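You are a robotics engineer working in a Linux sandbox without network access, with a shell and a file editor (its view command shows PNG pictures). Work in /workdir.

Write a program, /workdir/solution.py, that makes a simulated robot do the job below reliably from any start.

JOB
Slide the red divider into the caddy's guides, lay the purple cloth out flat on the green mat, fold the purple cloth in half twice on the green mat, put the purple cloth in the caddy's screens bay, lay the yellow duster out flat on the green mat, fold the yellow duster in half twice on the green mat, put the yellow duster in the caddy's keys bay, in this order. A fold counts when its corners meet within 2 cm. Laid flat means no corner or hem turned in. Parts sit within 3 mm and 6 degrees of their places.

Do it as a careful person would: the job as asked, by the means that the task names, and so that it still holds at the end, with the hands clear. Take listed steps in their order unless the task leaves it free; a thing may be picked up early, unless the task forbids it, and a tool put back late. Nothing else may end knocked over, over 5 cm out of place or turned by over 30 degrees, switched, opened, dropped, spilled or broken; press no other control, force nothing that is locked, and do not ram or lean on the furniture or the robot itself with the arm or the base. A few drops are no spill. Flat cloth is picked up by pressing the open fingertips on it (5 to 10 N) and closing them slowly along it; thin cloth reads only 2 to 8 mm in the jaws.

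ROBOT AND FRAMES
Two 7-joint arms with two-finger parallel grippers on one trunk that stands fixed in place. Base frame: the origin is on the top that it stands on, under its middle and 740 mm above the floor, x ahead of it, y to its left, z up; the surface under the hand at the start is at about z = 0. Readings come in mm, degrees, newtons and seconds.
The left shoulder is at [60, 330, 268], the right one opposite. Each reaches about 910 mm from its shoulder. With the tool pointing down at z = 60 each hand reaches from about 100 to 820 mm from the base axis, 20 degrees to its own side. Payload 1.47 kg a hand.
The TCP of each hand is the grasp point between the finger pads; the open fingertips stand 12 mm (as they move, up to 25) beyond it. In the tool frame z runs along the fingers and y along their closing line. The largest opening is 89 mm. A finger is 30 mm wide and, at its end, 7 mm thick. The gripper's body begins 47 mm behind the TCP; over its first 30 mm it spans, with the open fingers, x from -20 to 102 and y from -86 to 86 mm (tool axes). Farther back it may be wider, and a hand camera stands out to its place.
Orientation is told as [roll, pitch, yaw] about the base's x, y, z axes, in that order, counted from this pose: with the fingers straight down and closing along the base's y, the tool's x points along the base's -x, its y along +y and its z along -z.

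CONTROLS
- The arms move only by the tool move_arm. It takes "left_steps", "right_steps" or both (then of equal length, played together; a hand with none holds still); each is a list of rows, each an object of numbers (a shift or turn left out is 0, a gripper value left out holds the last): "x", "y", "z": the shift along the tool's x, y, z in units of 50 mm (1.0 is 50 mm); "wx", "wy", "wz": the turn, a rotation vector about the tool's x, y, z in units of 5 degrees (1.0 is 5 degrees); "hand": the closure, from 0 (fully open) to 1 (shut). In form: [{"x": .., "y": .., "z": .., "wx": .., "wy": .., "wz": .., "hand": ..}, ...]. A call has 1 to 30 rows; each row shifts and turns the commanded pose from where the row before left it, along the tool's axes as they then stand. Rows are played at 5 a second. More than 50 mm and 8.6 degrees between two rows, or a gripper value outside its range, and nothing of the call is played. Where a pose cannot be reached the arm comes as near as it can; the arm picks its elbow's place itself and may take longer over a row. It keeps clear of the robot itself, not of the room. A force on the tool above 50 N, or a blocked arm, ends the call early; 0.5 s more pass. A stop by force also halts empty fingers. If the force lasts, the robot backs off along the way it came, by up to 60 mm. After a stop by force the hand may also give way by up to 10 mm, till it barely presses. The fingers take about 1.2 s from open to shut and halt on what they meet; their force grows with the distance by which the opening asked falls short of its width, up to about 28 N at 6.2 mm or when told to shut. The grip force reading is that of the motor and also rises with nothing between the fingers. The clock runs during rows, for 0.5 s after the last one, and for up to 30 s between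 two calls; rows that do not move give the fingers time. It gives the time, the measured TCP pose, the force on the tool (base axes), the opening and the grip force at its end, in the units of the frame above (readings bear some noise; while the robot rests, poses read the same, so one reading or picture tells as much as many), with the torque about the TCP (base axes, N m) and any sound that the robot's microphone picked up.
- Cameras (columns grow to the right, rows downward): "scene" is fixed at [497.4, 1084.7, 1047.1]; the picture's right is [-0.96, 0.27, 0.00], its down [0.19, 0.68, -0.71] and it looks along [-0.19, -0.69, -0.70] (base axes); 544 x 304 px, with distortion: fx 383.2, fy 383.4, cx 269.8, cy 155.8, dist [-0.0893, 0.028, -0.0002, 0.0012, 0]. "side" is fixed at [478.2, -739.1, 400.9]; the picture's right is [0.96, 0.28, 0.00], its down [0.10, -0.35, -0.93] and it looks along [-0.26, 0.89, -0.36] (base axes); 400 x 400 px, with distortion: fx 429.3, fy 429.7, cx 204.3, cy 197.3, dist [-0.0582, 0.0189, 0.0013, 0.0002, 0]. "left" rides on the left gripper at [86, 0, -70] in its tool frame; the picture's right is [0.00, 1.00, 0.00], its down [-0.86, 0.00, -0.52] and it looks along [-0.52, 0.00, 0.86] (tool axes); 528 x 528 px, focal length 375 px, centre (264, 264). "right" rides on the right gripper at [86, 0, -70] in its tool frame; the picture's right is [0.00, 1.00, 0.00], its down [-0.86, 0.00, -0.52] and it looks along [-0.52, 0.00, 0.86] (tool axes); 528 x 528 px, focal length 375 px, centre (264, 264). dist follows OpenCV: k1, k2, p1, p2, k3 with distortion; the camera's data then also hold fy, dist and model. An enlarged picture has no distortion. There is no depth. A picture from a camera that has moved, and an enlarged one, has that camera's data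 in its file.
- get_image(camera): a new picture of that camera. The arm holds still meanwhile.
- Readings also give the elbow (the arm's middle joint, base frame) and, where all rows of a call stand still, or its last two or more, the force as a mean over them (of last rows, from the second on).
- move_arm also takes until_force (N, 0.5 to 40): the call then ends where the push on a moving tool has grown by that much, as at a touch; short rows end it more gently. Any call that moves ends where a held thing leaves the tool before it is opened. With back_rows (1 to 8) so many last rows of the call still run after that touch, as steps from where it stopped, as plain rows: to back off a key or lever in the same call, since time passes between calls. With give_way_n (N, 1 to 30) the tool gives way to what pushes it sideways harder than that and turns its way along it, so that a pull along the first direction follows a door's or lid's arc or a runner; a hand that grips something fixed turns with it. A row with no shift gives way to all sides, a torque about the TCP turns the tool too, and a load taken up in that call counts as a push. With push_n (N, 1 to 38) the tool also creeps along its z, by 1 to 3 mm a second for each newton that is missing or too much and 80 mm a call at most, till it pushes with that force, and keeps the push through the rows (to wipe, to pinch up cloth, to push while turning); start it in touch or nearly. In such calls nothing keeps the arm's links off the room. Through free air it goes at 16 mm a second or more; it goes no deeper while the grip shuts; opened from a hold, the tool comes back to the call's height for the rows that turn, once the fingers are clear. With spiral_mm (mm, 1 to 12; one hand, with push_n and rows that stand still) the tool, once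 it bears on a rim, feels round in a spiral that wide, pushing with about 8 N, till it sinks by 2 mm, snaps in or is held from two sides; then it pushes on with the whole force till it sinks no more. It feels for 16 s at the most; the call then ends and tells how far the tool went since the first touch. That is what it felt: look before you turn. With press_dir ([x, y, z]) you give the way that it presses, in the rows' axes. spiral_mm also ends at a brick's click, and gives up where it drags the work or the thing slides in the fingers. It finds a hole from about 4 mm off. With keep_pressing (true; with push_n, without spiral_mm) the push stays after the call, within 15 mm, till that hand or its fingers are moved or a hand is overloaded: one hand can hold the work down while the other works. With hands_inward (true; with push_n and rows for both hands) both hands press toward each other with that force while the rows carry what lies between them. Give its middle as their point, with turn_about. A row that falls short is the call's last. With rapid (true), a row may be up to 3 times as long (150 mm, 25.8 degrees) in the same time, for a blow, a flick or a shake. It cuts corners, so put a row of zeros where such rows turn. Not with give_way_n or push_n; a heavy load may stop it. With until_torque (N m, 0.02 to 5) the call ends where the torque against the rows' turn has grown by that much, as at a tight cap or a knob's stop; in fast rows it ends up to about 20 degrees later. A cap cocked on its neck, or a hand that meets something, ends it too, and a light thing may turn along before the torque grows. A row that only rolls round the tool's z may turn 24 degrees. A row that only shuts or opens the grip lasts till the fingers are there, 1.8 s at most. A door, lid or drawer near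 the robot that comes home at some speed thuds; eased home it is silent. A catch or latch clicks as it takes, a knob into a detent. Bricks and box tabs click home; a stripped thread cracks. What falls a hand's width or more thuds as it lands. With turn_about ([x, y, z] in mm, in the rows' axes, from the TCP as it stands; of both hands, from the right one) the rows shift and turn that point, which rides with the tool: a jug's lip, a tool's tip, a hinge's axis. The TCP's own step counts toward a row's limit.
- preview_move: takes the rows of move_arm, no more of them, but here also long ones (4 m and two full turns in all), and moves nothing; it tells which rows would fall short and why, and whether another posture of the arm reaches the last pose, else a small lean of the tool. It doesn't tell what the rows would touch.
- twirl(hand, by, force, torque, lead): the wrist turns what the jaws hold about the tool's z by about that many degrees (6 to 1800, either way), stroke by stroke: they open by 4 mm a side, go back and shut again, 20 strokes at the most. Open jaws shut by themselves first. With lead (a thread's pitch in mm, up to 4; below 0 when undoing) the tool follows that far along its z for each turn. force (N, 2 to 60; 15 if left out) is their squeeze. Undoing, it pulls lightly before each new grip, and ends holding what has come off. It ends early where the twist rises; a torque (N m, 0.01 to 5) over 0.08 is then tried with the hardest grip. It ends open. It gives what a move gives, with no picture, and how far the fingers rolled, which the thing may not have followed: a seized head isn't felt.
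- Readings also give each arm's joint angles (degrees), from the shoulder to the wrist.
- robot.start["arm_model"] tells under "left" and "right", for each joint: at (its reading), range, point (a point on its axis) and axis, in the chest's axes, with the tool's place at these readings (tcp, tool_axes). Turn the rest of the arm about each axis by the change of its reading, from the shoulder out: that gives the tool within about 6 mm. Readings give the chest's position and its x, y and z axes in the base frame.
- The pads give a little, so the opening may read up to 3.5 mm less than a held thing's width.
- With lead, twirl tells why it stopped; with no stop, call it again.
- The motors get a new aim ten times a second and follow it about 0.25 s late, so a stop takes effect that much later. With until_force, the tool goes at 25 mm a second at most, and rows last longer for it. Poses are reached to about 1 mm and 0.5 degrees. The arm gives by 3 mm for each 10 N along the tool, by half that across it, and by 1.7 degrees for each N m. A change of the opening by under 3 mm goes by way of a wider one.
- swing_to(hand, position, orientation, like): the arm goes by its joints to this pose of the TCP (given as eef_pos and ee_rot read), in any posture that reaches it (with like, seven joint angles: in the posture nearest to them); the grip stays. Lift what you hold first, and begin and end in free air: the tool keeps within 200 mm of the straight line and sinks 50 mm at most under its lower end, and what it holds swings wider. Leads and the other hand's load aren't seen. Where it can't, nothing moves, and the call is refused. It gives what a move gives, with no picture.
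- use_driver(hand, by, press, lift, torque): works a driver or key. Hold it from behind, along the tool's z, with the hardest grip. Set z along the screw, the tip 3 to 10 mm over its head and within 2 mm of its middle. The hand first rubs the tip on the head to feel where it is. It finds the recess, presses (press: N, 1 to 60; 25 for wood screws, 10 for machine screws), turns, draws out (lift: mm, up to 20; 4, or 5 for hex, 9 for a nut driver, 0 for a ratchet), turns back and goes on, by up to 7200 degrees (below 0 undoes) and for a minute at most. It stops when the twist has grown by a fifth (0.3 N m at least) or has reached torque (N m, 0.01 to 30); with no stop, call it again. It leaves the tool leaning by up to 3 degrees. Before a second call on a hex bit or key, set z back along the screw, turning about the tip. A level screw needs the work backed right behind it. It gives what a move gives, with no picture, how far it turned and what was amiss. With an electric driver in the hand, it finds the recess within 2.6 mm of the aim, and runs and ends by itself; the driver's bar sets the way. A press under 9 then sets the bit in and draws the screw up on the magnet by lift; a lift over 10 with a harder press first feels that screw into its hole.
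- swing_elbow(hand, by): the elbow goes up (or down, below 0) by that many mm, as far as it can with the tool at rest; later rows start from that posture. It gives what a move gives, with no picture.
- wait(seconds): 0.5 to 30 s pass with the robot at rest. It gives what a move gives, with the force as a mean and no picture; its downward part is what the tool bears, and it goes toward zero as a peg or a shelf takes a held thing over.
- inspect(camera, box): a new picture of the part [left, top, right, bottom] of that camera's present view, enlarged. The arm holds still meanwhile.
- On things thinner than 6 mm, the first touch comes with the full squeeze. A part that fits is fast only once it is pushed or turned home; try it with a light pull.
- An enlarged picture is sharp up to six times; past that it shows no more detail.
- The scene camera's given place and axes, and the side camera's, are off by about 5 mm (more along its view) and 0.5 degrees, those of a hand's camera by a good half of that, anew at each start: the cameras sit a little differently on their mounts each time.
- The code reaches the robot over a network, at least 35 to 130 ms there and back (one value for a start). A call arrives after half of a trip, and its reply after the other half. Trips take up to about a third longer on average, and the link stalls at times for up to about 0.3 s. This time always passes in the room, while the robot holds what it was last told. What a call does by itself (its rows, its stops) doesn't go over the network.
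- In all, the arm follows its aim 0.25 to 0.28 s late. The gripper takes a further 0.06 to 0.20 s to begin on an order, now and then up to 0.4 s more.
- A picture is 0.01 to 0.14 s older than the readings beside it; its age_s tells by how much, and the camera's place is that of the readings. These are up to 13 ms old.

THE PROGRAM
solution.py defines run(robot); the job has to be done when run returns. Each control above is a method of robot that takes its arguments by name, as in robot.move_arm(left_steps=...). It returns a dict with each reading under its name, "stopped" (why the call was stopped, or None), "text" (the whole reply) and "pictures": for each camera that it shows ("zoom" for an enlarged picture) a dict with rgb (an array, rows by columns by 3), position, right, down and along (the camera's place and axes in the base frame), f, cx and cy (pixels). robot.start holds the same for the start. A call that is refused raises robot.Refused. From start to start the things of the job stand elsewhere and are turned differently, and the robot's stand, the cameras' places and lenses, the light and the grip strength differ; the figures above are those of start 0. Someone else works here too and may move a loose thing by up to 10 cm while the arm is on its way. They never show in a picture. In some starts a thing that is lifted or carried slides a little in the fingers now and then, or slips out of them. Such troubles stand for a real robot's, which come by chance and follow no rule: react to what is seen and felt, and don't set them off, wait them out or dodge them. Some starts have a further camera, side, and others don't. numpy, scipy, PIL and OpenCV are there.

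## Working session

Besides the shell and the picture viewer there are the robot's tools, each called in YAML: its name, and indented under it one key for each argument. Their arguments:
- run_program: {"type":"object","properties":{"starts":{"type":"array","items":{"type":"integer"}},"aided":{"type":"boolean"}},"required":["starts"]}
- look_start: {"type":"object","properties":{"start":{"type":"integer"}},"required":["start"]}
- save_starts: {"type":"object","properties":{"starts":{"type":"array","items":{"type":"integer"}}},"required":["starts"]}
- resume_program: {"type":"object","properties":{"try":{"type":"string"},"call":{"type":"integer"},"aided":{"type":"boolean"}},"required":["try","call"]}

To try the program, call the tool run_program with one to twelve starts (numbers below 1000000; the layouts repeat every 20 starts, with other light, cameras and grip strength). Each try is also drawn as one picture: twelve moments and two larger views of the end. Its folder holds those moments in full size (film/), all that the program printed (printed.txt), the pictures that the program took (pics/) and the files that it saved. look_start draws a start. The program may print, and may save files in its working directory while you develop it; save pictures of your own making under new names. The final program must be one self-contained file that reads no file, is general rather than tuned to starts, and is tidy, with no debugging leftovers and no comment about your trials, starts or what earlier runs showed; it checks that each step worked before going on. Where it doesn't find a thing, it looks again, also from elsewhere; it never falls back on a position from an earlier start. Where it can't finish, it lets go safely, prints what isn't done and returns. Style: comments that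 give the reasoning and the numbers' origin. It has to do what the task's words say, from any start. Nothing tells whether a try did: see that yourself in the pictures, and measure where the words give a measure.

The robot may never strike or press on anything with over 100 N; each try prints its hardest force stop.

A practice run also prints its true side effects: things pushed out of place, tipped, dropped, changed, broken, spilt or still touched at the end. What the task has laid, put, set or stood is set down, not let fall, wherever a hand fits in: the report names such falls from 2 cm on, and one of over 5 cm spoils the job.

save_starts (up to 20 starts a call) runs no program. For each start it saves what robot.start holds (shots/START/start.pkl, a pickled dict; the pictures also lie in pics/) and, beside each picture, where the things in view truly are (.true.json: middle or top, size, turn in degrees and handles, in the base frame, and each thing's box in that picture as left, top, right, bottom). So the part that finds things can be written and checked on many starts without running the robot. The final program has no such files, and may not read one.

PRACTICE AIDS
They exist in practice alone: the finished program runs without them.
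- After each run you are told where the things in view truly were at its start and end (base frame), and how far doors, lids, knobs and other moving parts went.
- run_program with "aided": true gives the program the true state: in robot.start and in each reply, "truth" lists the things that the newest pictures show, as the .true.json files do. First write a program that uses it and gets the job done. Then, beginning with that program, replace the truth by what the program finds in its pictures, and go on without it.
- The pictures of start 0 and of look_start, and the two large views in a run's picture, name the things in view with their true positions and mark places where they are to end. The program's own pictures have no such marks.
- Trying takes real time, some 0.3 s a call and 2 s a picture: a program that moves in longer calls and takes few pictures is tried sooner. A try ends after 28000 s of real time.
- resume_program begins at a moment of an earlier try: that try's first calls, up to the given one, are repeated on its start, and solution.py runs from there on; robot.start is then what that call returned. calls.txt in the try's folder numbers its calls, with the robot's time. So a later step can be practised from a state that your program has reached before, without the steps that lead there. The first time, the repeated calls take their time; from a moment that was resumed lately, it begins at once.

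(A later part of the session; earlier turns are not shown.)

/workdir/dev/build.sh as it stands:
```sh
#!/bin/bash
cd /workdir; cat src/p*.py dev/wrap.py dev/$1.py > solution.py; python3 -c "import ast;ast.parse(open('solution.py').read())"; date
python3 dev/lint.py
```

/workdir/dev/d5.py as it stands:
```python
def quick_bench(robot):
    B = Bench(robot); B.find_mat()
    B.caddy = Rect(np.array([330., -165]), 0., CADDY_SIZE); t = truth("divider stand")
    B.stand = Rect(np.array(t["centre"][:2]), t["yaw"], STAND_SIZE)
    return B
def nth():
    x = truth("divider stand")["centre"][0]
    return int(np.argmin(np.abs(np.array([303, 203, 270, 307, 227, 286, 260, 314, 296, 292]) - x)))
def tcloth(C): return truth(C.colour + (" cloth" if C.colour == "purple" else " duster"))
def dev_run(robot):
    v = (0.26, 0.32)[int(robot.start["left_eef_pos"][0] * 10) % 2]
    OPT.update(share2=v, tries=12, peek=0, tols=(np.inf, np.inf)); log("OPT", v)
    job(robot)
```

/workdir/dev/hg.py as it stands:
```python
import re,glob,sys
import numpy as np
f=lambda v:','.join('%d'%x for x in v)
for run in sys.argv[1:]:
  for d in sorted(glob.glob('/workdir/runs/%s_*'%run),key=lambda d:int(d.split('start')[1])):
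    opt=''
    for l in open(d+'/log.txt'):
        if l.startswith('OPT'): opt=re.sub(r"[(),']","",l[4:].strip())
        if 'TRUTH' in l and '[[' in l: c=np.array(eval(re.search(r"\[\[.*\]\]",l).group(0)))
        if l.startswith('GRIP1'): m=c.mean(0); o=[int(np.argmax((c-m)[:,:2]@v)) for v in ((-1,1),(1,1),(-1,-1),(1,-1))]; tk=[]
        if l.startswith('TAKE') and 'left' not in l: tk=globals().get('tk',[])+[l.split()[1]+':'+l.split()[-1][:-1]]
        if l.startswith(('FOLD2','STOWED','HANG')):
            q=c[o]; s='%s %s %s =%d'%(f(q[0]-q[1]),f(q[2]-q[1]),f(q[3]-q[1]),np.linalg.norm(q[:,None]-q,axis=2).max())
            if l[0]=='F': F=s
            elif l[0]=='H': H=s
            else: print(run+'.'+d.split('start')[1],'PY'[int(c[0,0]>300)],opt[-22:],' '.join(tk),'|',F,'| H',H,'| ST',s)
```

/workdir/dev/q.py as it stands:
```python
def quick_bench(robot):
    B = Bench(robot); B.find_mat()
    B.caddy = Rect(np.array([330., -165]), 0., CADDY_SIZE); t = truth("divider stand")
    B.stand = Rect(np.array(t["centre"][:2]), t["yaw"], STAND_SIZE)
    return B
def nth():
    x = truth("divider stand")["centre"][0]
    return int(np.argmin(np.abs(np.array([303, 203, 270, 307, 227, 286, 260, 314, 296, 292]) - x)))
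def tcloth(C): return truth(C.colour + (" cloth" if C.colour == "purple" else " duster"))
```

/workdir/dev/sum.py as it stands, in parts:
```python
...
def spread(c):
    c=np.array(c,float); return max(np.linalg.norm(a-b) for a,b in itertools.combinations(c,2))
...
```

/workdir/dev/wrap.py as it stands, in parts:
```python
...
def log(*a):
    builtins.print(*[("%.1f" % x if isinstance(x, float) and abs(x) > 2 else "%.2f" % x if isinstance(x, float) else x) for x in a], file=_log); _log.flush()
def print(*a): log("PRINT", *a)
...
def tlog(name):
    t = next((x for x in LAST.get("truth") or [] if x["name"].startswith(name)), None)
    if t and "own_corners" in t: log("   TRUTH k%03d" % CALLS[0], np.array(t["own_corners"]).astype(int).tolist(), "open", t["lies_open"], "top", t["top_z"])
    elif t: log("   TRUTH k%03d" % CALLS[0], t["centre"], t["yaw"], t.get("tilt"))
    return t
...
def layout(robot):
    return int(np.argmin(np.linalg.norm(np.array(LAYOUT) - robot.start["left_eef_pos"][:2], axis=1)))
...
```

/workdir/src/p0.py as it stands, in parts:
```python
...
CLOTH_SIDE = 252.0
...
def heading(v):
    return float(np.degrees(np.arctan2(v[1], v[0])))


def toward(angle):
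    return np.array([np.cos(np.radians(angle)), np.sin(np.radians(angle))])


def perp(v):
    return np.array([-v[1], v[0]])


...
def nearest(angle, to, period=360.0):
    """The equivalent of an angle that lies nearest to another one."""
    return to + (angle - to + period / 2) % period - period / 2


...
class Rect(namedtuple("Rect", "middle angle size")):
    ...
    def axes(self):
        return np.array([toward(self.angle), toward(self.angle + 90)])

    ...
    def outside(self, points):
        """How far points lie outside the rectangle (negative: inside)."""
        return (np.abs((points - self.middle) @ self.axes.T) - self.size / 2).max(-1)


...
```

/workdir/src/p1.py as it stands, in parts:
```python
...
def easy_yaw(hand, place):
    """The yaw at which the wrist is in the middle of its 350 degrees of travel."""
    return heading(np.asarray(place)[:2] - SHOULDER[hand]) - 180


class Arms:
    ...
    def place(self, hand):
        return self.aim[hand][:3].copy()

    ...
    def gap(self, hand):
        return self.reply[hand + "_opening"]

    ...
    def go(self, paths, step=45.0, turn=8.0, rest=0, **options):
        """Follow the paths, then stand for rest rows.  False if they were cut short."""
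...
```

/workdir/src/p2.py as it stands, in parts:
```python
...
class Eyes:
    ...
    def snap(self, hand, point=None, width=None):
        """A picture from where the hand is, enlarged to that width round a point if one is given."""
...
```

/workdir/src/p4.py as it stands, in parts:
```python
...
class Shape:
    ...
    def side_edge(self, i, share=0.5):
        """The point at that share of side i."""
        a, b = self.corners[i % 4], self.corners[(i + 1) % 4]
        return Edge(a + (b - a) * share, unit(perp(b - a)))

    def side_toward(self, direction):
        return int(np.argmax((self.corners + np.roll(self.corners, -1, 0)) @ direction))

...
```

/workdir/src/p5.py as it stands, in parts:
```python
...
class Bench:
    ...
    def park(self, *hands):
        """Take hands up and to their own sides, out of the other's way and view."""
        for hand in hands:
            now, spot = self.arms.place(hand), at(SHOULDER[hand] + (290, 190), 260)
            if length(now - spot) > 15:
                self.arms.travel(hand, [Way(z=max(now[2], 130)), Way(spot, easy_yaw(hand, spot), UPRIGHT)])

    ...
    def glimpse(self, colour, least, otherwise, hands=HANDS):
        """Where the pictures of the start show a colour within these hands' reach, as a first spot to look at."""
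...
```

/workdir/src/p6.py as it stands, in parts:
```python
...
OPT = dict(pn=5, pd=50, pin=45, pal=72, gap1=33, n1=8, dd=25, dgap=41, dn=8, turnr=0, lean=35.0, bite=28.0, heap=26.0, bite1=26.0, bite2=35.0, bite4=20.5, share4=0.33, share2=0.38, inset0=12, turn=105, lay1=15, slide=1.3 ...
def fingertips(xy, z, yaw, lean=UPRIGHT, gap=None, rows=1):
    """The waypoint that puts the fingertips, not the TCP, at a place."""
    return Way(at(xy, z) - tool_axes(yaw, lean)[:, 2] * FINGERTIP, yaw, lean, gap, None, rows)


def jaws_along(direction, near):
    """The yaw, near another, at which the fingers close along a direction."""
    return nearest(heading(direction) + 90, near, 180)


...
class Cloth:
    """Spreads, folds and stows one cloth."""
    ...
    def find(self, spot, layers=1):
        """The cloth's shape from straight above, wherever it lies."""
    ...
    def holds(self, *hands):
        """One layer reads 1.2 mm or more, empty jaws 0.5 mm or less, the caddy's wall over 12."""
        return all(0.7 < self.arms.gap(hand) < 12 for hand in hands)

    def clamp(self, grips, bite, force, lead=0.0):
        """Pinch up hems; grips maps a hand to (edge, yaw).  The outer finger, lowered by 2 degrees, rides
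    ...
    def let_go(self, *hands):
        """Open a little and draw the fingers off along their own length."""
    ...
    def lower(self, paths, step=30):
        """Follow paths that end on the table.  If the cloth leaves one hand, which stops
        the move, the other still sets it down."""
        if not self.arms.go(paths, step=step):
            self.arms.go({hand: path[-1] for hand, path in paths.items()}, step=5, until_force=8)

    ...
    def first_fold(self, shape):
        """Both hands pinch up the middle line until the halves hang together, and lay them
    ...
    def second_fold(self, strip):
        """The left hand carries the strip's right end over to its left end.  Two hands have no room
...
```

```bash
cd /workdir; python3 dev/hg.py 068 069 070 | cut -c1-170; grep -A14 "^NOTE m11" runs/071_start33/log.txt | head -16 | cut -c1-170
```

```text
068.0 Y thick 0.5 15 16 15:1.0 | 1,6,3 4,4,6 0,3,6 =8 | H 59,12,-30 67,8,-27 10,5,1 =72 | ST 58,-28,58 64,-32,40 -2,-2,16 =86
068.1 Y thick 0.33 19 10 19:3.2 | 0,5,3 4,14,1 0,8,10 =14 | H -6,18,-9 -3,20,-10 -7,27,-3 =28 | ST -3,4,2 1,9,2 -3,4,13 =13
068.2 Y far 0.5 23 2  | 2,9,2 0,16,4 -4,7,9 =16 | H -12,1,-4 -92,-21,39 -109,-39,64 =132 | ST -10,13,0 -113,-7,0 -124,16,4 =125
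068.3 Y left 0.6 35 2  | 2,8,5 1,11,6 0,4,9 =12 | H -6,-42,151 -15,-37,170 -16,-47,170 =177 | ST 3,60,5 -12,61,2 -13,55,6 =62
068.3 Y left 0.6 35 2  | 2,8,5 1,11,6 0,4,9 =12 | H -6,-42,151 -15,-37,170 -16,-47,170 =177 | ST -1,61,4 -14,60,3 -15,55,6 =61
068.5 Y near 0.4 35 2  | 0,9,1 7,15,3 4,12,8 =16 | H -10,17,0 -5,5,170 -9,17,171 =172 | ST -10,-7,4 -11,-158,-35 -9,-157,-34 =162
068.5 Y near 0.4 35 2  | 0,9,1 7,15,3 4,12,8 =16 | H -10,17,0 -5,5,170 -9,17,171 =172 | ST -4,-1,12 -36,-124,-29 -33,-128,-28 =136
068.6 Y near 0.4 27 2  | 0,3,0 4,12,8 2,10,9 =14 | H 16,-2,115 0,16,141 8,27,150 =152 | ST -1,-123,-6 -4,-124,5 0,-128,7 =128
068.6 Y near 0.4 27 2  | 0,3,0 4,12,8 2,10,9 =14 | H 16,-2,115 0,16,141 8,27,150 =152 | ST -7,-122,-6 -10,-125,2 -10,-128,4 =128
068.7 P thick 0.5 15 16 15:2.8 | 1,6,0 -2,-1,2 -2,3,3 =7 | H 2,7,-6 -11,17,4 -15,28,2 =31 | ST 1,5,0 -3,-3,2 -2,1,3 =9
068.8 P thick 0.33 19 10 19:3.2 | 6,4,0 10,9,4 3,5,5 =14 | H -2,2,-2 -7,13,-2 -24,19,25 =39 | ST 1,6,0 -2,6,5 -10,-5,3 =15
068.10 P left 0.6 32 2  | 1,-2,5 6,11,11 8,2,16 =18 | H -7,-32,158 -7,-50,176 4,-61,171 =183 | ST -16,82,-5 -18,88,5 -16,76,9 =89
068.10 P left 0.6 32 2  | 1,-2,5 6,11,11 8,2,16 =18 | H -7,-32,158 -7,-50,176 4,-61,171 =183 | ST -14,84,2 -15,92,8 -13,83,15 =93
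068.11 P near 0.4 32 2  | 5,6,1 1,12,5 0,9,6 =13 | H -12,4,-1 -104,-52,170 -106,-37,183 =214 | ST -27,0,-1 -116,-172,-15 -111,-176,-9 =208
068.11 P near 0.4 32 2  | 5,6,1 1,12,5 0,9,6 =13 | H -12,4,-1 -104,-52,170 -106,-37,183 =214 | ST -22,-1,0 -79,-165,3 -75,-166,3 =182
069.20 P reject2 1 21.0:3.2 | 2,4,0 -3,11,7 -3,2,4 =13 | H 1,18,-8 6,32,-11 -6,67,19 =69 | ST -2,5,1 10,12,11 0,0,8 =19
069.21 Y rejectS 1 21.0:3.2 | -1,4,2 -3,2,4 -5,-5,8 =11 | H -1,31,-6 -6,50,23 -18,55,36 =68 | ST -2,3,4 -18,-14,-3 -19,-17,4 =26
069.21 Y rejectS 1 21.0:3.3 | 0,1,1 3,5,6 2,-1,13 =13 | H 7,10,-5 2,17,-6 -1,26,1 =26 | ST 3,6,-2 5,9,4 7,2,14 =16
069.22 Y rejectF 1 21.0:2.1 25:6.2 | 3,17,0 -1,14,15 -4,8,11 =20 | H 84,48,-54 60,72,-46 -36,43,39 =151 | ST 55,70,20 71,70,34 -56,-45,12 =172
069.23 Y rejectS 1 21.0:3.3 | -2,5,3 -3,4,7 -4,-3,13 =13 | H -3,26,-8 -7,28,-6 5,74,25 =78 | ST -2,3,4 -4,2,10 -13,-18,14 =26
069.23 Y rejectS 1 21.0:2.4 25:3.0 | 5,11,3 3,14,6 4,13,8 =15 | H -10,3,1 -7,9,-1 -8,9,3 =12 | ST -5,3,3 -1,6,6 0,4,10 =10
069.24 P lead4 15 share4 0.5 21.0:3.0 | 0,5,0 0,5,5 -2,2,8 =8 | H 1,1,-9 -8,39,8 -7,45,12 =49 | ST 1,9,0 -10,-2,3 -11,-4,9 =19
069.24 P lead4 15 share4 0.5 21.0:3.3 | 2,-2,6 6,1,11 7,-5,16 =18 | H 5,10,-6 9,20,-4 5,29,1 =29 | ST 5,4,4 7,4,12 13,-2,18 =22
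069.25 Y lead4 15 share4 0.5 21.0:3.2 | 1,7,2 8,13,3 9,7,13 =17 | H -5,20,-9 1,19,-12 -4,29,-1 =29 | ST -3,2,4 3,5,6 0,-9,16 =18
069.27 Y reject2 1 21.0:2.9 | 1,9,1 13,19,3 8,14,6 =23 | H -6,23,-10 -3,23,-11 -19,29,-1 =34 | ST -6,3,2 -6,5,7 -10,2,11 =15
069.28 P reject2 1 21.0:3.9 | 0,3,0 -3,7,4 -4,-1,5 =8 | H 5,1,-7 -2,21,-10 -17,39,18 =50 | ST 1,9,0 3,10,5 -7,-8,6 =20
069.28 P reject2 1 21.0:3.0 | 1,4,5 26,2,3 -1,-7,12 =29 | H -5,15,5 23,17,13 2,35,24 =42 | ST -1,0,4 34,-10,1 6,-5,14 =36
069.29 Y rejectS 1 21.0:2.8 | -1,-6,0 -3,10,0 -5,-11,5 =21 | H 4,5,6 9,26,-2 6,25,16 =30 | ST 2,-4,1 2,9,6 3,-7,7 =16
069.30 Y lead4 15 share4 0.5 21.0:3.5 | -1,6,6 -2,5,9 -5,-1,9 =10 | H 1,24,-17 1,28,-17 -10,29,1 =32 | ST -2,6,6 0,5,13 -7,-8,13 =16
069.31 Y rejectS 1 21.0:2.9 | 1,12,4 5,11,5 2,6,11 =13 | H -20,15,9 20,24,4 4,28,18 =41 | ST -10,-7,9 26,0,6 12,-12,9 =36
070.0 Y 21 20 0.42 21:3.9 | 1,15,3 4,15,3 30,17,2 =34 | H -10,16,-14 -8,17,-14 -10,16,0 =23 | ST -7,12,2 -7,12,4 -5,1,3 =14
070.2 Y 21 20 0.33 21:5.2 | 1,7,2 -1,7,11 -4,-2,14 =15 | H -4,24,-15 -10,28,-11 -18,31,-1 =35 | ST -3,6,4 -8,1,12 -9,-10,16 =20
070.3 Y 19 22 0.50 19:2.6 | 0,4,4 0,6,9 -3,-5,15 =16 | H -19,47,5 -33,44,13 -37,55,21 =69 | ST -49,61,2 -60,58,0 -61,51,13 =83
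070.4 Y 23 20 0.50 23:3.6 | 0,5,2 5,12,5 7,9,9 =14 | H -7,22,-12 -1,35,-13 0,41,-9 =41 | ST -4,14,2 2,18,2 3,17,9 =19
070.5 Y 34 6 1 34:3.9 | 1,5,4 3,9,4 4,1,10 =10 | H 3,21,-17 7,24,-17 -6,25,-7 =30 | ST -19,31,3 -19,33,3 -22,21,14 =38
070.6 P 21 20 0.42 21:3.2 | 1,2,0 32,2,2 3,-1,1 =32 | H -6,34,-1 24,35,2 -5,42,19 =46 | ST -10,0,0 30,0,1 14,-3,4 =40
070.7 P 23 24 0.42 23:3.6 | -3,4,0 1,7,1 -3,-4,1 =11 | H 2,1,-2 22,18,-2 12,22,8 =28 | ST -1,4,0 19,5,2 16,1,3 =20
070.8 P 21 20 0.33 21:4.4 | -1,6,0 7,16,4 5,13,8 =17 | H -5,1,-3 -13,22,-4 -21,23,2 =31 | ST -4,4,1 -11,4,4 -11,3,9 =14
070.9 P 19 22 0.50 19:4.0 | -2,1,1 0,4,3 0,0,8 =8 | H 3,6,-5 -12,24,-4 -16,27,3 =31 | ST 2,8,0 -2,7,3 -2,5,8 =9
070.10 P 23 20 0.50 23:2.5 | 2,7,0 3,7,3 2,4,10 =10 | H 1,18,-7 -29,40,-4 -52,48,33 =78 | ST -48,22,0 -51,22,3 -67,-3,8 =67
070.11 Y 26 6 1 26:4.0 | 1,8,0 5,11,3 3,7,9 =12 | H 19,13,-9 15,29,-9 4,24,0 =33 | ST -17,40,0 -15,39,7 -20,20,20 =43
NOTE m11
  mv#144 10 t=315.3 T=594 l [ 349.5  520.   259.4 -146.8   -0.2   -0. ] e[-0.5  0.  -0.6] F[ 0.1  0.6 -0.1] o89.0   
  mv#145 24 t=320.7 T=597 r [351.1 174.7  42.   -0.2   0.3  -2.1] e[ 0.2  0.2 -1. ] F[-0.4 -0.1 -0.1] o28.8   
  mv#146 3 t=321.9 T=600 r [350.6 175.1  31.6  -0.2   0.3  -2.1] e[-0.3  0.6 -0.4] F[ 0.5 -0.1  0.4] o28.6   
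  mv#147 10 t=325.3 T=615 r [352.6 199.2  27.7  -0.3  -0.1  -2.1] e[ 1.5  0.5 -4.3] F[ 0.2 -4.8  8.8] o11.3 {'push_n': 10}  
  mv#148 3 t=326.4 T=621 r [352.2 205.   28.8  -0.4  -0.1  -1.8] e[1.1 1.2 1.1] F[ 0.1 -2.7  7.4] o2.8 {'push_n': 6}  
  mv#149 3 t=327.6 T=628 r [351.  206.8  36.7  -0.4  -0.1  -1.9] e[-0.1  1.  -4.1] F[ 0.1  0.4 -0.2] o2.8   
TAKE 20.5 {'right': 2.8}
  mv#150 9 t=329.9 T=641 r [350.6 245.3 195.7   0.    0.4  -0. ] e[-0.6 -1.5  0.7] F[ 0.1  0.5 -0.4] o2.8   
  mv#151 13 t=333.1 T=655 r [241.7 -49.4 196.4  -0.1   0.1   0.1] e[ 1.  -0.6  1.4] F[-0.3 -0.4 -0. ] o2.8   
  divider fit [0.84, 0.84] [ 332.5 -163.1    4. ] [ 0.   0.  90.5]
   TRUTH k152 [[168, -49, 84], [181, -33, 83], [183, -33, 85], [191, -51, 66]] open 0.10 top 190.0
HANG
  mv#153 23 t=340.2 T=690 r [ 221.3 -210.8   39.6    0.2    0.2   -0.1] e[ 0.2 -0.9  0.6] F[-0.7 -0.1  0.3] o2.8   
  mv#154 5 t=342.2 T=696 r [ 220.2 -210.8  110.2    0.2    0.1   -0.1] e[-0.9 -0.9  0.2] F[1.1 0.6 0. ] o14.7   
--
```

```bash
cd /workdir; cat > dev/b14.py <<'EOF'
PATHS = dict(A=((-112,0,130),(-60,0,95),(-20,0,60),(18,0,42),(46,0,14)),
             D=((-112,0,135),(-62,0,95),(-46,0,50),(-25,0,16),(46,0,14)),
             E=((-112,0,130),(-60,0,95),(-28,0,42),(0,0,16),(46,0,14)),
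             G=((-112,-45,135),(-62,-22,95),(-46,-16,50),(-25,-12,16),(46,10,14)),
             H=((-60,0,160),(-30,0,125),(0,0,90),(28,0,55),(50,0,14)))
def cstow(self, packet, end, order):
    arms, bench, hand, share = self.arms, self.bench, "right", OPT["share4"]
    for bite, lead in ((OPT["bite4"], OPT["lead4"]), (22, 4), (24, 2)):
        bench.park("left")
        edge = packet.side_edge(packet.side_toward(-self.left), share)
        yaw = nearest(jaws_along(edge.inward, heading(-end * bench.caddy.axes[0])), easy_yaw(hand, packet.middle))
        if self.clamp({hand: (edge, yaw)}, bite, 10, lead) and 2.1 < arms.gap(hand) < 6: break
        self.let_go(hand); packet = self.find(packet.middle, 4); log("FOLD2")
    start = arms.place(hand)[:2]
    arms.go({hand: [fingertips(start + edge.inward * s, z, yaw) for s, z in ((10, 50), (35, 95), (40, 170))]}, step=20)
    bay = bench.bay(end); way = toward(nearest(bay.angle + 90, heading(-edge.inward), 180)); yaw = jaws_along(way, yaw)
    middle = bay.middle + (share - 0.5) * CLOTH_SIDE / 2 * perp(way)
    for i, name in enumerate(order):
        arms.go({hand: fingertips(bay.middle - way * 115, 170, yaw)}, step=30, rest=4)
        self.eyes.snap(hand); tlog(self.colour); log("CYC", name, "h")
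        path = [fingertips(middle + way * s + perp(way) * a, z, yaw) for s, a, z in PATHS[name]]
        if i == 0:
            for w in path[:-1]:
                arms.go({hand: w}, step=12); self.eyes.snap(hand); tlog(self.colour); log("CYC", name, "w")
            path = path[-1:]
        self.lower({hand: path}, 12)
        self.eyes.snap(hand); tlog(self.colour); log("CYC", name, "e", arms.gap(hand))
        if not self.holds(hand): break
        if i < len(order) - 1:
            arms.go({hand: [fingertips(middle + way * s, z, yaw) for s, z in ((36, 50), (10, 95), (5, 170))]}, step=20)
    self.let_go(hand)
    packet = self.find(bay.middle, 4)
    log("STOWED", bay.outside(packet.outline).max())
def dev_run(robot):
    n = layout(robot) % 12
    B = quick_bench(robot)
    colour, end = ("yellow", 1) if n < 4 else ("purple", -1)
    v = [(21, 20, .33), (21, 20, .24), (21, 20, .42), (25, 20, .33)][n % 4]
    OPT.update(dict(zip(("bite4", "lead4", "share4"), v)), tries=5, peek=0, share2=0.3); log("OPT", *v)
    C = Cloth(B, colour, colour)
    packet = C.second_fold(C.first_fold(C.spread(B.glimpse(colour, 4000, C.home))))
    o = "ADEGH" * 3
    cstow(C, packet, end, o[n % 5:][:10])
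    log("DONE")
EOF
cat dev/q.py dev/b14.py > dev/d5.py; dev/build.sh d5 | tail -2
cat > dev/cy.py <<'EOF'
import re,glob,sys,collections
import numpy as np
f=lambda v:','.join('%d'%x for x in v)
S=collections.defaultdict(list)
for run in sys.argv[1:2]:
  for d in sorted(glob.glob('/workdir/runs/%s_*'%run),key=lambda d:int(d.split('start')[1])):
    out=[];n=d.split('start')[1]
    for l in open(d+'/log.txt'):
        if l.startswith('OPT'): out.append(l[4:].strip())
        if 'TRUTH' in l and '[[' in l: c=np.array(eval(re.search(r"\[\[.*\]\]",l).group(0)))
        if l.startswith('GRIP1'): m=c.mean(0); o=[int(np.argmax((c-m)[:,:2]@v)) for v in ((-1,1),(1,1),(-1,-1),(1,-1))]; out.append('|')
        if l.startswith('TAKE') and 'left' not in l and '|' in out: out.append('g'+l.split()[-1][:-1])
        if l.startswith(('FOLD2','STOWED','CYC')):
            q=c[o]; s=np.linalg.norm(q[:,None]-q,axis=2).max(); w=l.split()
            if n in sys.argv[2:]: print('   ',n,' '.join(w[:3]),f(q[1]),'|',f(q[0]-q[1]),f(q[2]-q[1]),f(q[3]-q[1]),'=%d'%s)
            if w[0]!='CYC': out.append('%s%d'%(l[0],s))
            elif w[2]=='e': out.append('%s:%d%s'%(w[1],s,'t'*int(np.linalg.norm((q[0]-q[1])[:2])>22))); S[w[1]].append(s)
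    print(n,' '.join(out))
for k,v in sorted(S.items()): print(k,len(v),'<=20: %.2f'%np.mean(np.array(v)<20.5),'median %.0f'%np.median(v),'>30: %.2f'%np.mean(np.array(v)>30))
EOF
```

```text
unused ['nth', 'tcloth']
opt {'force2', 'tilt', 'taut', 'grip2', 'smfirst', 'flip', 'arc', 'again'}
```

run_program:
  starts: [0,1,2,3,4,5,6,7,8,9,10,11]
  aided: true

```text
start 0: the program ran to its end; ended at 461 s after 201 calls; force stops 0; side effects: none; picture: runs/072_start0/film.png
truly, at the start (base frame, mm): red divider middle [303.0, -27.0, 34.0], turned -1.0 degrees; purple cloth middle [249.0, 497.0, 20.0], its own corners [[263.0, 506.0, 1.0], [242.0, 410.0, 1.0], [243.0, 420.0, 2.0], [193.0, 580.0, 1.0]], 21% lying open; green mat top [320.0, 190.0, 2.0], turned 90.0 degrees; caddy's screens bay top [240.0, -165.0, 4.0], turned -90.0 degrees; yellow duster middle [456.0, 494.0, 20.0], its own corners [[497.0, 484.0, 1.0], [463.0, 382.0, 1.0], [393.0, 466.0, 38.0], [493.0, 584.0, 1.0]], 28% lying open; caddy's keys bay top [420.0, -165.0, 4.0], turned -90.0 degrees; divider stand middle [303.0, -27.0, 11.0], turned -1.0 degrees; cleaning caddy middle [330.0, -165.0, 23.0], turned -90.0 degrees
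truly, at the end (base frame, mm): red divider middle [303.0, -27.0, 34.0], turned -1.0 degrees; purple cloth middle [249.0, 497.0, 20.0], its own corners [[263.0, 506.0, 1.0], [242.0, 410.0, 1.0], [243.0, 420.0, 2.0], [193.0, 580.0, 1.0]], 21% lying open; green mat top [320.0, 190.0, 2.0], turned 90.0 degrees; caddy's screens bay top [240.0, -165.0, 4.0], turned -90.0 degrees; yellow duster middle [414.0, -195.0, 10.0], its own corners [[348.0, -145.0, 5.0], [351.0, -164.0, 5.0], [349.0, -146.0, 19.0], [353.0, -143.0, 5.0]], 21% lying open; caddy's keys bay top [420.0, -165.0, 4.0], turned -90.0 degrees; cleaning caddy middle [330.0, -165.0, 23.0], turned -90.0 degrees; divider stand middle [303.0, -27.0, 11.0], turned -1.0 degrees; lead plug middle [260.0, -408.0, 7.0], turned 0.0 degrees; lead plug middle [296.0, -428.0, 7.0], turned 0.0 degrees; lead plug middle [188.0, -398.0, 7.0], turned 0.0 degrees

start 1: the program ran to its end; ended at 236 s after 98 calls; force stops 0; side effects: none; picture: runs/072_start1/film.png
truly, at the start (base frame, mm): red divider middle [203.0, -25.0, 34.0], turned -8.0 degrees; purple cloth middle [248.0, 497.0, 20.0], its own corners [[263.0, 506.0, 1.0], [242.0, 410.0, 1.0], [242.0, 420.0, 2.0], [193.0, 580.0, 1.0]], 21% lying open; green mat top [320.0, 190.0, 2.0], turned 90.0 degrees; caddy's screens bay top [240.0, -165.0, 4.0], turned -90.0 degrees; yellow duster middle [456.0, 494.0, 20.0], its own corners [[497.0, 484.0, 1.0], [463.0, 382.0, 1.0], [393.0, 466.0, 38.0], [493.0, 584.0, 1.0]], 28% lying open; caddy's keys bay top [420.0, -165.0, 4.0], turned -90.0 degrees; divider stand middle [203.0, -25.0, 11.0], turned -8.0 degrees; cleaning caddy middle [330.0, -165.0, 23.0], turned -90.0 degrees
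truly, at the end (base frame, mm): red divider middle [203.0, -25.0, 34.0], turned -8.0 degrees; purple cloth middle [248.0, 497.0, 20.0], its own corners [[263.0, 506.0, 1.0], [242.0, 410.0, 1.0], [242.0, 420.0, 2.0], [193.0, 580.0, 1.0]], 21% lying open; green mat top [320.0, 190.0, 2.0], turned 90.0 degrees; caddy's screens bay top [240.0, -165.0, 4.0], turned -90.0 degrees; yellow duster middle [322.0, 168.0, 3.0], its own corners [[202.0, 300.0, 10.0], [451.0, 281.0, 14.0], [445.0, 35.0, 9.0], [202.0, 57.0, 10.0]], 97% lying open; caddy's keys bay top [420.0, -165.0, 4.0], turned -90.0 degrees; cleaning caddy middle [330.0, -165.0, 23.0], turned -90.0 degrees; divider stand middle [203.0, -25.0, 11.0], turned -8.0 degrees; lead plug middle [260.0, -408.0, 7.0], turned 0.0 degrees; lead plug middle [296.0, -428.0, 7.0], turned 0.0 degrees; lead plug middle [188.0, -398.0, 7.0], turned 0.0 degrees; lead plug middle [224.0, -448.0, 7.0], turned 0.0 degrees

start 2: the program ran to its end; ended at 428 s after 190 calls; force stops 0; side effects: none; picture: runs/072_start2/film.png
truly, at the start (base frame, mm): red divider middle [270.0, -32.0, 34.0], turned -4.0 degrees; purple cloth middle [249.0, 497.0, 20.0], its own corners [[263.0, 506.0, 1.0], [242.0, 410.0, 1.0], [243.0, 420.0, 2.0], [193.0, 580.0, 1.0]], 21% lying open; green mat top [320.0, 190.0, 2.0], turned 90.0 degrees; caddy's screens bay top [240.0, -165.0, 4.0], turned -90.0 degrees; yellow duster middle [456.0, 494.0, 20.0], its own corners [[497.0, 484.0, 1.0], [463.0, 382.0, 1.0], [393.0, 466.0, 38.0], [493.0, 584.0, 1.0]], 28% lying open; caddy's keys bay top [420.0, -165.0, 4.0], turned -90.0 degrees; divider stand middle [270.0, -32.0, 11.0], turned -4.0 degrees; cleaning caddy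 middle [330.0, -165.0, 23.0], turned -90.0 degrees
truly, at the end (base frame, mm): red divider middle [270.0, -32.0, 34.0], turned -4.0 degrees; purple cloth middle [249.0, 497.0, 20.0], its own corners [[263.0, 506.0, 1.0], [242.0, 410.0, 1.0], [243.0, 420.0, 2.0], [193.0, 580.0, 1.0]], 21% lying open; green mat top [320.0, 190.0, 2.0], turned 90.0 degrees; caddy's screens bay top [240.0, -165.0, 4.0], turned -90.0 degrees; yellow duster middle [418.0, -159.0, 8.0], its own corners [[358.0, -99.0, 6.0], [360.0, -100.0, 5.0], [355.0, -139.0, 9.0], [361.0, -96.0, 21.0]], 25% lying open; caddy's keys bay top [420.0, -165.0, 4.0], turned -90.0 degrees; cleaning caddy middle [330.0, -165.0, 23.0], turned -90.0 degrees; divider stand middle [270.0, -32.0, 11.0], turned -4.0 degrees; lead plug middle [260.0, -408.0, 7.0], turned 0.0 degrees; lead plug middle [296.0, -428.0, 7.0], turned 0.0 degrees; lead plug middle [188.0, -398.0, 7.0], turned 0.0 degrees

start 3: the program ran to its end; ended at 420 s after 186 calls; force stops 0; side effects: none; picture: runs/072_start3/film.png
truly, at the start (base frame, mm): red divider middle [307.0, -29.0, 34.0], turned 1.0 degrees; purple cloth middle [248.0, 497.0, 20.0], its own corners [[263.0, 506.0, 1.0], [242.0, 410.0, 1.0], [242.0, 420.0, 2.0], [193.0, 580.0, 1.0]], 21% lying open; green mat top [320.0, 190.0, 2.0], turned 90.0 degrees; caddy's screens bay top [240.0, -165.0, 4.0], turned -90.0 degrees; yellow duster middle [456.0, 494.0, 20.0], its own corners [[497.0, 484.0, 1.0], [463.0, 382.0, 1.0], [393.0, 466.0, 38.0], [493.0, 584.0, 1.0]], 28% lying open; caddy's keys bay top [420.0, -165.0, 4.0], turned -90.0 degrees; divider stand middle [307.0, -29.0, 11.0], turned 1.0 degrees; cleaning caddy middle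 [330.0, -165.0, 23.0], turned -90.0 degrees
truly, at the end (base frame, mm): red divider middle [307.0, -29.0, 34.0], turned 1.0 degrees; purple cloth middle [248.0, 497.0, 20.0], its own corners [[263.0, 506.0, 1.0], [242.0, 410.0, 1.0], [242.0, 420.0, 2.0], [193.0, 580.0, 1.0]], 21% lying open; green mat top [320.0, 190.0, 2.0], turned 90.0 degrees; caddy's screens bay top [240.0, -165.0, 4.0], turned -90.0 degrees; yellow duster middle [412.0, -172.0, 8.0], its own corners [[357.0, -109.0, 19.0], [355.0, -113.0, 5.0], [345.0, -126.0, 15.0], [348.0, -124.0, 5.0]], 25% lying open; caddy's keys bay top [420.0, -165.0, 4.0], turned -90.0 degrees; cleaning caddy middle [330.0, -165.0, 23.0], turned -90.0 degrees; divider stand middle [307.0, -29.0, 11.0], turned 1.0 degrees; lead plug middle [260.0, -408.0, 7.0], turned 0.0 degrees; lead plug middle [296.0, -428.0, 7.0], turned 0.0 degrees; lead plug middle [188.0, -398.0, 7.0], turned 0.0 degrees

start 4: the program ran to its end; ended at 445 s after 195 calls; force stops 0; side effects: none; picture: runs/072_start4/film.png
truly, at the start (base frame, mm): red divider middle [227.0, -31.0, 34.0], turned 3.0 degrees; purple cloth middle [249.0, 497.0, 20.0], its own corners [[263.0, 506.0, 1.0], [242.0, 410.0, 1.0], [243.0, 420.0, 2.0], [193.0, 580.0, 1.0]], 21% lying open; green mat top [320.0, 190.0, 2.0], turned 90.0 degrees; caddy's screens bay top [240.0, -165.0, 4.0], turned -90.0 degrees; yellow duster middle [456.0, 494.0, 20.0], its own corners [[497.0, 484.0, 1.0], [463.0, 382.0, 1.0], [393.0, 466.0, 38.0], [493.0, 584.0, 1.0]], 28% lying open; caddy's keys bay top [420.0, -165.0, 4.0], turned -90.0 degrees; divider stand middle [227.0, -31.0, 11.0], turned 3.0 degrees; cleaning caddy middle [330.0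, -165.0, 23.0], turned -90.0 degrees
truly, at the end (base frame, mm): red divider middle [227.0, -31.0, 34.0], turned 3.0 degrees; purple cloth middle [241.0, -172.0, 9.0], its own corners [[163.0, -123.0, 5.0], [186.0, -113.0, 14.0], [181.0, -116.0, 16.0], [176.0, -119.0, 5.0]], 26% lying open; green mat top [320.0, 190.0, 2.0], turned 90.0 degrees; caddy's screens bay top [240.0, -165.0, 4.0], turned -90.0 degrees; yellow duster middle [456.0, 494.0, 20.0], its own corners [[497.0, 484.0, 1.0], [463.0, 382.0, 1.0], [393.0, 466.0, 38.0], [493.0, 584.0, 1.0]], 28% lying open; caddy's keys bay top [420.0, -165.0, 4.0], turned -90.0 degrees; divider stand middle [227.0, -31.0, 11.0], turned 3.0 degrees; cleaning caddy middle [330.0, -165.0, 23.0], turned -90.0 degrees; lead plug middle [188.0, -398.0, 7.0], turned 0.0 degrees; lead plug middle [260.0, -408.0, 7.0], turned 0.0 degrees; lead plug middle [224.0, -448.0, 7.0], turned 0.0 degrees; lead plug middle [296.0, -428.0, 7.0], turned 0.0 degrees; lead plug middle [152.0, -458.0, 7.0], turned 0.0 degrees

start 5: the program ran to its end; ended at 471 s after 201 calls; force stops 0; side effects: none; picture: runs/072_start5/film.png
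truly, at the start (base frame, mm): red divider middle [286.0, -30.0, 34.0], turned -1.0 degrees; purple cloth middle [248.0, 497.0, 20.0], its own corners [[263.0, 506.0, 1.0], [242.0, 410.0, 1.0], [242.0, 420.0, 2.0], [193.0, 580.0, 1.0]], 21% lying open; green mat top [320.0, 190.0, 2.0], turned 90.0 degrees; caddy's screens bay top [240.0, -165.0, 4.0], turned -90.0 degrees; yellow duster middle [456.0, 494.0, 20.0], its own corners [[497.0, 484.0, 1.0], [463.0, 382.0, 1.0], [393.0, 466.0, 38.0], [493.0, 584.0, 1.0]], 28% lying open; caddy's keys bay top [420.0, -165.0, 4.0], turned -90.0 degrees; divider stand middle [286.0, -30.0, 11.0], turned -1.0 degrees; cleaning caddy middle [330.0, -165.0, 23.0], turned -90.0 degrees
truly, at the end (base frame, mm): red divider middle [286.0, -32.0, 34.0], turned -1.0 degrees; purple cloth middle [233.0, -143.0, 20.0], its own corners [[297.0, -112.0, 5.0], [326.0, -96.0, 17.0], [154.0, -120.0, 5.0], [182.0, -138.0, 5.0]], 22% lying open; green mat top [320.0, 190.0, 2.0], turned 90.0 degrees; caddy's screens bay top [240.0, -165.0, 4.0], turned -90.0 degrees; yellow duster middle [456.0, 494.0, 20.0], its own corners [[497.0, 484.0, 1.0], [463.0, 382.0, 1.0], [393.0, 466.0, 38.0], [493.0, 584.0, 1.0]], 28% lying open; caddy's keys bay top [420.0, -165.0, 4.0], turned -90.0 degrees; cleaning caddy middle [330.0, -165.0, 23.0], turned -90.0 degrees; divider stand middle [286.0, -30.0, 11.0], turned -1.0 degrees; lead plug middle [188.0, -398.0, 7.0], turned 0.0 degrees; lead plug middle [260.0, -408.0, 7.0], turned 0.0 degrees; lead plug middle [224.0, -448.0, 7.0], turned 0.0 degrees; lead plug middle [296.0, -428.0, 7.0], turned 0.0 degrees; lead plug middle [152.0, -458.0, 7.0], turned 0.0 degrees

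start 6: the program ran to its end; ended at 418 s after 177 calls; force stops 0; side effects: none; picture: runs/072_start6/film.png
truly, at the start (base frame, mm): red divider middle [260.0, -25.0, 34.0], turned -7.0 degrees; purple cloth middle [249.0, 497.0, 20.0], its own corners [[263.0, 506.0, 1.0], [242.0, 410.0, 1.0], [243.0, 420.0, 2.0], [193.0, 580.0, 1.0]], 21% lying open; green mat top [320.0, 190.0, 2.0], turned 90.0 degrees; caddy's screens bay top [240.0, -165.0, 4.0], turned -90.0 degrees; yellow duster middle [456.0, 494.0, 20.0], its own corners [[497.0, 484.0, 1.0], [463.0, 382.0, 1.0], [393.0, 466.0, 38.0], [493.0, 584.0, 1.0]], 28% lying open; caddy's keys bay top [420.0, -165.0, 4.0], turned -90.0 degrees; divider stand middle [260.0, -25.0, 11.0], turned -7.0 degrees; cleaning caddy middle [330.0, -165.0, 23.0], turned -90.0 degrees
truly, at the end (base frame, mm): red divider middle [260.0, -25.0, 34.0], turned -7.0 degrees; purple cloth middle [239.0, -166.0, 8.0], its own corners [[186.0, -102.0, 6.0], [176.0, -102.0, 14.0], [175.0, -106.0, 16.0], [190.0, -106.0, 5.0]], 26% lying open; green mat top [320.0, 190.0, 2.0], turned 90.0 degrees; caddy's screens bay top [240.0, -165.0, 4.0], turned -90.0 degrees; yellow duster middle [456.0, 494.0, 20.0], its own corners [[497.0, 484.0, 1.0], [463.0, 382.0, 1.0], [393.0, 466.0, 38.0], [493.0, 584.0, 1.0]], 28% lying open; caddy's keys bay top [420.0, -165.0, 4.0], turned -90.0 degrees; cleaning caddy middle [330.0, -165.0, 23.0], turned -90.0 degrees; divider stand middle [260.0, -25.0, 11.0], turned -7.0 degrees; lead plug middle [188.0, -398.0, 7.0], turned 0.0 degrees; lead plug middle [260.0, -408.0, 7.0], turned 0.0 degrees; lead plug middle [224.0, -448.0, 7.0], turned 0.0 degrees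; lead plug middle [296.0, -428.0, 7.0], turned 0.0 degrees; lead plug middle [152.0, -458.0, 7.0], turned 0.0 degrees

start 7: the program ran to its end; ended at 405 s after 179 calls; force stops 0; side effects: none; picture: runs/072_start7/film.png
truly, at the start (base frame, mm): red divider middle [314.0, -27.0, 34.0], turned -2.0 degrees; purple cloth middle [248.0, 497.0, 20.0], its own corners [[263.0, 506.0, 1.0], [242.0, 410.0, 1.0], [242.0, 420.0, 2.0], [193.0, 580.0, 1.0]], 21% lying open; green mat top [320.0, 190.0, 2.0], turned 90.0 degrees; caddy's screens bay top [240.0, -165.0, 4.0], turned -90.0 degrees; yellow duster middle [456.0, 494.0, 20.0], its own corners [[497.0, 484.0, 1.0], [463.0, 382.0, 1.0], [393.0, 466.0, 38.0], [493.0, 584.0, 1.0]], 28% lying open; caddy's keys bay top [420.0, -165.0, 4.0], turned -90.0 degrees; divider stand middle [314.0, -27.0, 11.0], turned -2.0 degrees; cleaning caddy middle [330.0, -165.0, 23.0], turned -90.0 degrees
truly, at the end (base frame, mm): red divider middle [314.0, -27.0, 34.0], turned -2.0 degrees; purple cloth middle [232.0, -173.0, 9.0], its own corners [[154.0, -133.0, 5.0], [177.0, -114.0, 16.0], [172.0, -119.0, 18.0], [157.0, -132.0, 5.0]], 26% lying open; green mat top [320.0, 190.0, 2.0], turned 90.0 degrees; caddy's screens bay top [240.0, -165.0, 4.0], turned -90.0 degrees; yellow duster middle [456.0, 494.0, 20.0], its own corners [[497.0, 484.0, 1.0], [463.0, 382.0, 1.0], [393.0, 466.0, 38.0], [493.0, 584.0, 1.0]], 28% lying open; caddy's keys bay top [420.0, -165.0, 4.0], turned -90.0 degrees; cleaning caddy middle [330.0, -165.0, 23.0], turned -90.0 degrees; divider stand middle [314.0, -27.0, 11.0], turned -2.0 degrees; lead plug middle [188.0, -398.0, 7.0], turned 0.0 degrees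; lead plug middle [260.0, -408.0, 7.0], turned 0.0 degrees; lead plug middle [224.0, -448.0, 7.0], turned 0.0 degrees; lead plug middle [296.0, -428.0, 7.0], turned 0.0 degrees; lead plug middle [152.0, -458.0, 7.0], turned 0.0 degrees

start 8: the program ran to its end; ended at 405 s after 179 calls; force stops 0; side effects: none; picture: runs/072_start8/film.png
truly, at the start (base frame, mm): red divider middle [296.0, -26.0, 34.0], turned -5.0 degrees; purple cloth middle [249.0, 497.0, 20.0], its own corners [[263.0, 506.0, 1.0], [242.0, 410.0, 1.0], [243.0, 420.0, 2.0], [193.0, 580.0, 1.0]], 21% lying open; green mat top [320.0, 190.0, 2.0], turned 90.0 degrees; caddy's screens bay top [240.0, -165.0, 4.0], turned -90.0 degrees; yellow duster middle [456.0, 494.0, 20.0], its own corners [[497.0, 484.0, 1.0], [463.0, 382.0, 1.0], [393.0, 466.0, 38.0], [493.0, 584.0, 1.0]], 28% lying open; caddy's keys bay top [420.0, -165.0, 4.0], turned -90.0 degrees; divider stand middle [296.0, -26.0, 11.0], turned -5.0 degrees; cleaning caddy middle [330.0, -165.0, 23.0], turned -90.0 degrees
truly, at the end (base frame, mm): red divider middle [296.0, -26.0, 34.0], turned -5.0 degrees; purple cloth middle [227.0, -166.0, 8.0], its own corners [[162.0, -111.0, 6.0], [156.0, -114.0, 12.0], [155.0, -119.0, 17.0], [165.0, -113.0, 5.0]], 26% lying open; green mat top [320.0, 190.0, 2.0], turned 90.0 degrees; caddy's screens bay top [240.0, -165.0, 4.0], turned -90.0 degrees; yellow duster middle [456.0, 494.0, 20.0], its own corners [[497.0, 484.0, 1.0], [463.0, 382.0, 1.0], [393.0, 466.0, 38.0], [493.0, 584.0, 1.0]], 28% lying open; caddy's keys bay top [420.0, -165.0, 4.0], turned -90.0 degrees; cleaning caddy middle [330.0, -165.0, 23.0], turned -90.0 degrees; divider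 stand middle [296.0, -26.0, 11.0], turned -5.0 degrees; lead plug middle [188.0, -398.0, 7.0], turned 0.0 degrees; lead plug middle [260.0, -408.0, 7.0], turned 0.0 degrees; lead plug middle [224.0, -448.0, 7.0], turned 0.0 degrees; lead plug middle [296.0, -428.0, 7.0], turned 0.0 degrees; lead plug middle [152.0, -458.0, 7.0], turned 0.0 degrees

start 9: the program ran to its end; ended at 255 s after 103 calls; force stops 0; side effects: none; picture: runs/072_start9/film.png
truly, at the start (base frame, mm): red divider middle [292.0, -31.0, 34.0], turned 5.0 degrees; purple cloth middle [249.0, 497.0, 20.0], its own corners [[263.0, 506.0, 1.0], [242.0, 410.0, 1.0], [243.0, 420.0, 2.0], [193.0, 580.0, 1.0]], 21% lying open; green mat top [320.0, 190.0, 2.0], turned 90.0 degrees; caddy's screens bay top [240.0, -165.0, 4.0], turned -90.0 degrees; yellow duster middle [456.0, 494.0, 20.0], its own corners [[497.0, 484.0, 1.0], [463.0, 382.0, 1.0], [393.0, 466.0, 38.0], [493.0, 584.0, 1.0]], 28% lying open; caddy's keys bay top [420.0, -165.0, 4.0], turned -90.0 degrees; divider stand middle [292.0, -31.0, 11.0], turned 5.0 degrees; cleaning caddy middle [330.0, -165.0, 23.0], turned -90.0 degrees
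truly, at the end (base frame, mm): red divider middle [292.0, -31.0, 34.0], turned 5.0 degrees; purple cloth middle [346.0, 160.0, 4.0], its own corners [[209.0, 273.0, 3.0], [246.0, 41.0, 6.0], [477.0, 42.0, 3.0], [464.0, 291.0, 8.0]], 96% lying open; green mat top [320.0, 190.0, 2.0], turned 90.0 degrees; caddy's screens bay top [240.0, -165.0, 4.0], turned -90.0 degrees; yellow duster middle [456.0, 494.0, 20.0], its own corners [[497.0, 484.0, 1.0], [463.0, 382.0, 1.0], [393.0, 466.0, 38.0], [493.0, 584.0, 1.0]], 28% lying open; caddy's keys bay top [420.0, -165.0, 4.0], turned -90.0 degrees; divider stand middle [292.0, -31.0, 11.0], turned 5.0 degrees; cleaning caddy middle [330.0, -165.0, 23.0], turned -90.0 degrees; lead plug middle [260.0, -408.0, 7.0], turned 0.0 degrees; lead plug middle [296.0, -428.0, 7.0], turned 0.0 degrees; lead plug middle [188.0, -398.0, 7.0], turned 0.0 degrees; lead plug middle [224.0, -448.0, 7.0], turned 0.0 degrees

start 10: the program ran to its end; ended at 274 s after 107 calls; force stops 0; side effects: none; picture: runs/072_start10/film.png
truly, at the start (base frame, mm): red divider middle [285.0, -29.0, 34.0], turned -6.0 degrees; purple cloth middle [248.0, 497.0, 20.0], its own corners [[263.0, 506.0, 1.0], [242.0, 410.0, 1.0], [242.0, 420.0, 2.0], [193.0, 580.0, 1.0]], 21% lying open; green mat top [320.0, 190.0, 2.0], turned 90.0 degrees; caddy's screens bay top [240.0, -165.0, 4.0], turned -90.0 degrees; yellow duster middle [456.0, 494.0, 20.0], its own corners [[497.0, 484.0, 1.0], [463.0, 382.0, 1.0], [393.0, 466.0, 38.0], [493.0, 584.0, 1.0]], 28% lying open; caddy's keys bay top [420.0, -165.0, 4.0], turned -90.0 degrees; divider stand middle [285.0, -29.0, 11.0], turned -6.0 degrees; cleaning caddy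 middle [330.0, -165.0, 23.0], turned -90.0 degrees
truly, at the end (base frame, mm): red divider middle [285.0, -29.0, 34.0], turned -6.0 degrees; purple cloth middle [311.0, 177.0, 4.0], its own corners [[210.0, 298.0, 3.0], [187.0, 51.0, 4.0], [442.0, 53.0, 3.0], [433.0, 305.0, 6.0]], 96% lying open; green mat top [320.0, 190.0, 2.0], turned 90.0 degrees; caddy's screens bay top [240.0, -165.0, 4.0], turned -90.0 degrees; yellow duster middle [456.0, 494.0, 20.0], its own corners [[497.0, 484.0, 1.0], [463.0, 382.0, 1.0], [393.0, 466.0, 38.0], [493.0, 584.0, 1.0]], 28% lying open; caddy's keys bay top [420.0, -165.0, 4.0], turned -90.0 degrees; divider stand middle [285.0, -29.0, 11.0], turned -6.0 degrees

start 11: the program ran to its end; ended at 399 s after 171 calls; force stops 0; side effects: none; picture: runs/072_start11/film.png
truly, at the start (base frame, mm): red divider middle [230.0, -26.0, 34.0], turned -6.0 degrees; purple cloth middle [249.0, 497.0, 20.0], its own corners [[263.0, 506.0, 1.0], [242.0, 410.0, 1.0], [243.0, 420.0, 2.0], [193.0, 580.0, 1.0]], 21% lying open; green mat top [320.0, 190.0, 2.0], turned 90.0 degrees; caddy's screens bay top [240.0, -165.0, 4.0], turned -90.0 degrees; yellow duster middle [456.0, 494.0, 20.0], its own corners [[497.0, 484.0, 1.0], [463.0, 382.0, 1.0], [393.0, 466.0, 38.0], [493.0, 584.0, 1.0]], 28% lying open; divider stand middle [230.0, -26.0, 11.0], turned -6.0 degrees; cleaning caddy middle [330.0, -165.0, 23.0], turned -90.0 degrees
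truly, at the end (base frame, mm): red divider middle [230.0, -26.0, 34.0], turned -6.0 degrees; purple cloth middle [234.0, -173.0, 7.0], its own corners [[174.0, -110.0, 5.0], [173.0, -114.0, 18.0], [170.0, -121.0, 15.0], [173.0, -113.0, 5.0]], 26% lying open; green mat top [320.0, 190.0, 2.0], turned 90.0 degrees; caddy's screens bay top [240.0, -165.0, 4.0], turned -90.0 degrees; yellow duster middle [456.0, 494.0, 20.0], its own corners [[497.0, 484.0, 1.0], [463.0, 382.0, 1.0], [393.0, 466.0, 38.0], [493.0, 584.0, 1.0]], 28% lying open; caddy's keys bay top [420.0, -165.0, 4.0], turned -90.0 degrees; cleaning caddy middle [330.0, -165.0, 23.0], turned -90.0 degrees; divider stand middle [230.0, -26.0, 11.0], turned -6.0 degrees; lead plug middle [188.0, -398.0, 7.0], turned 0.0 degrees; lead plug middle [260.0, -408.0, 7.0], turned 0.0 degrees; lead plug middle [224.0, -448.0, 7.0], turned 0.0 degrees; lead plug middle [296.0, -428.0, 7.0], turned 0.0 degrees; lead plug middle [152.0, -458.0, 7.0], turned 0.0 degrees
```

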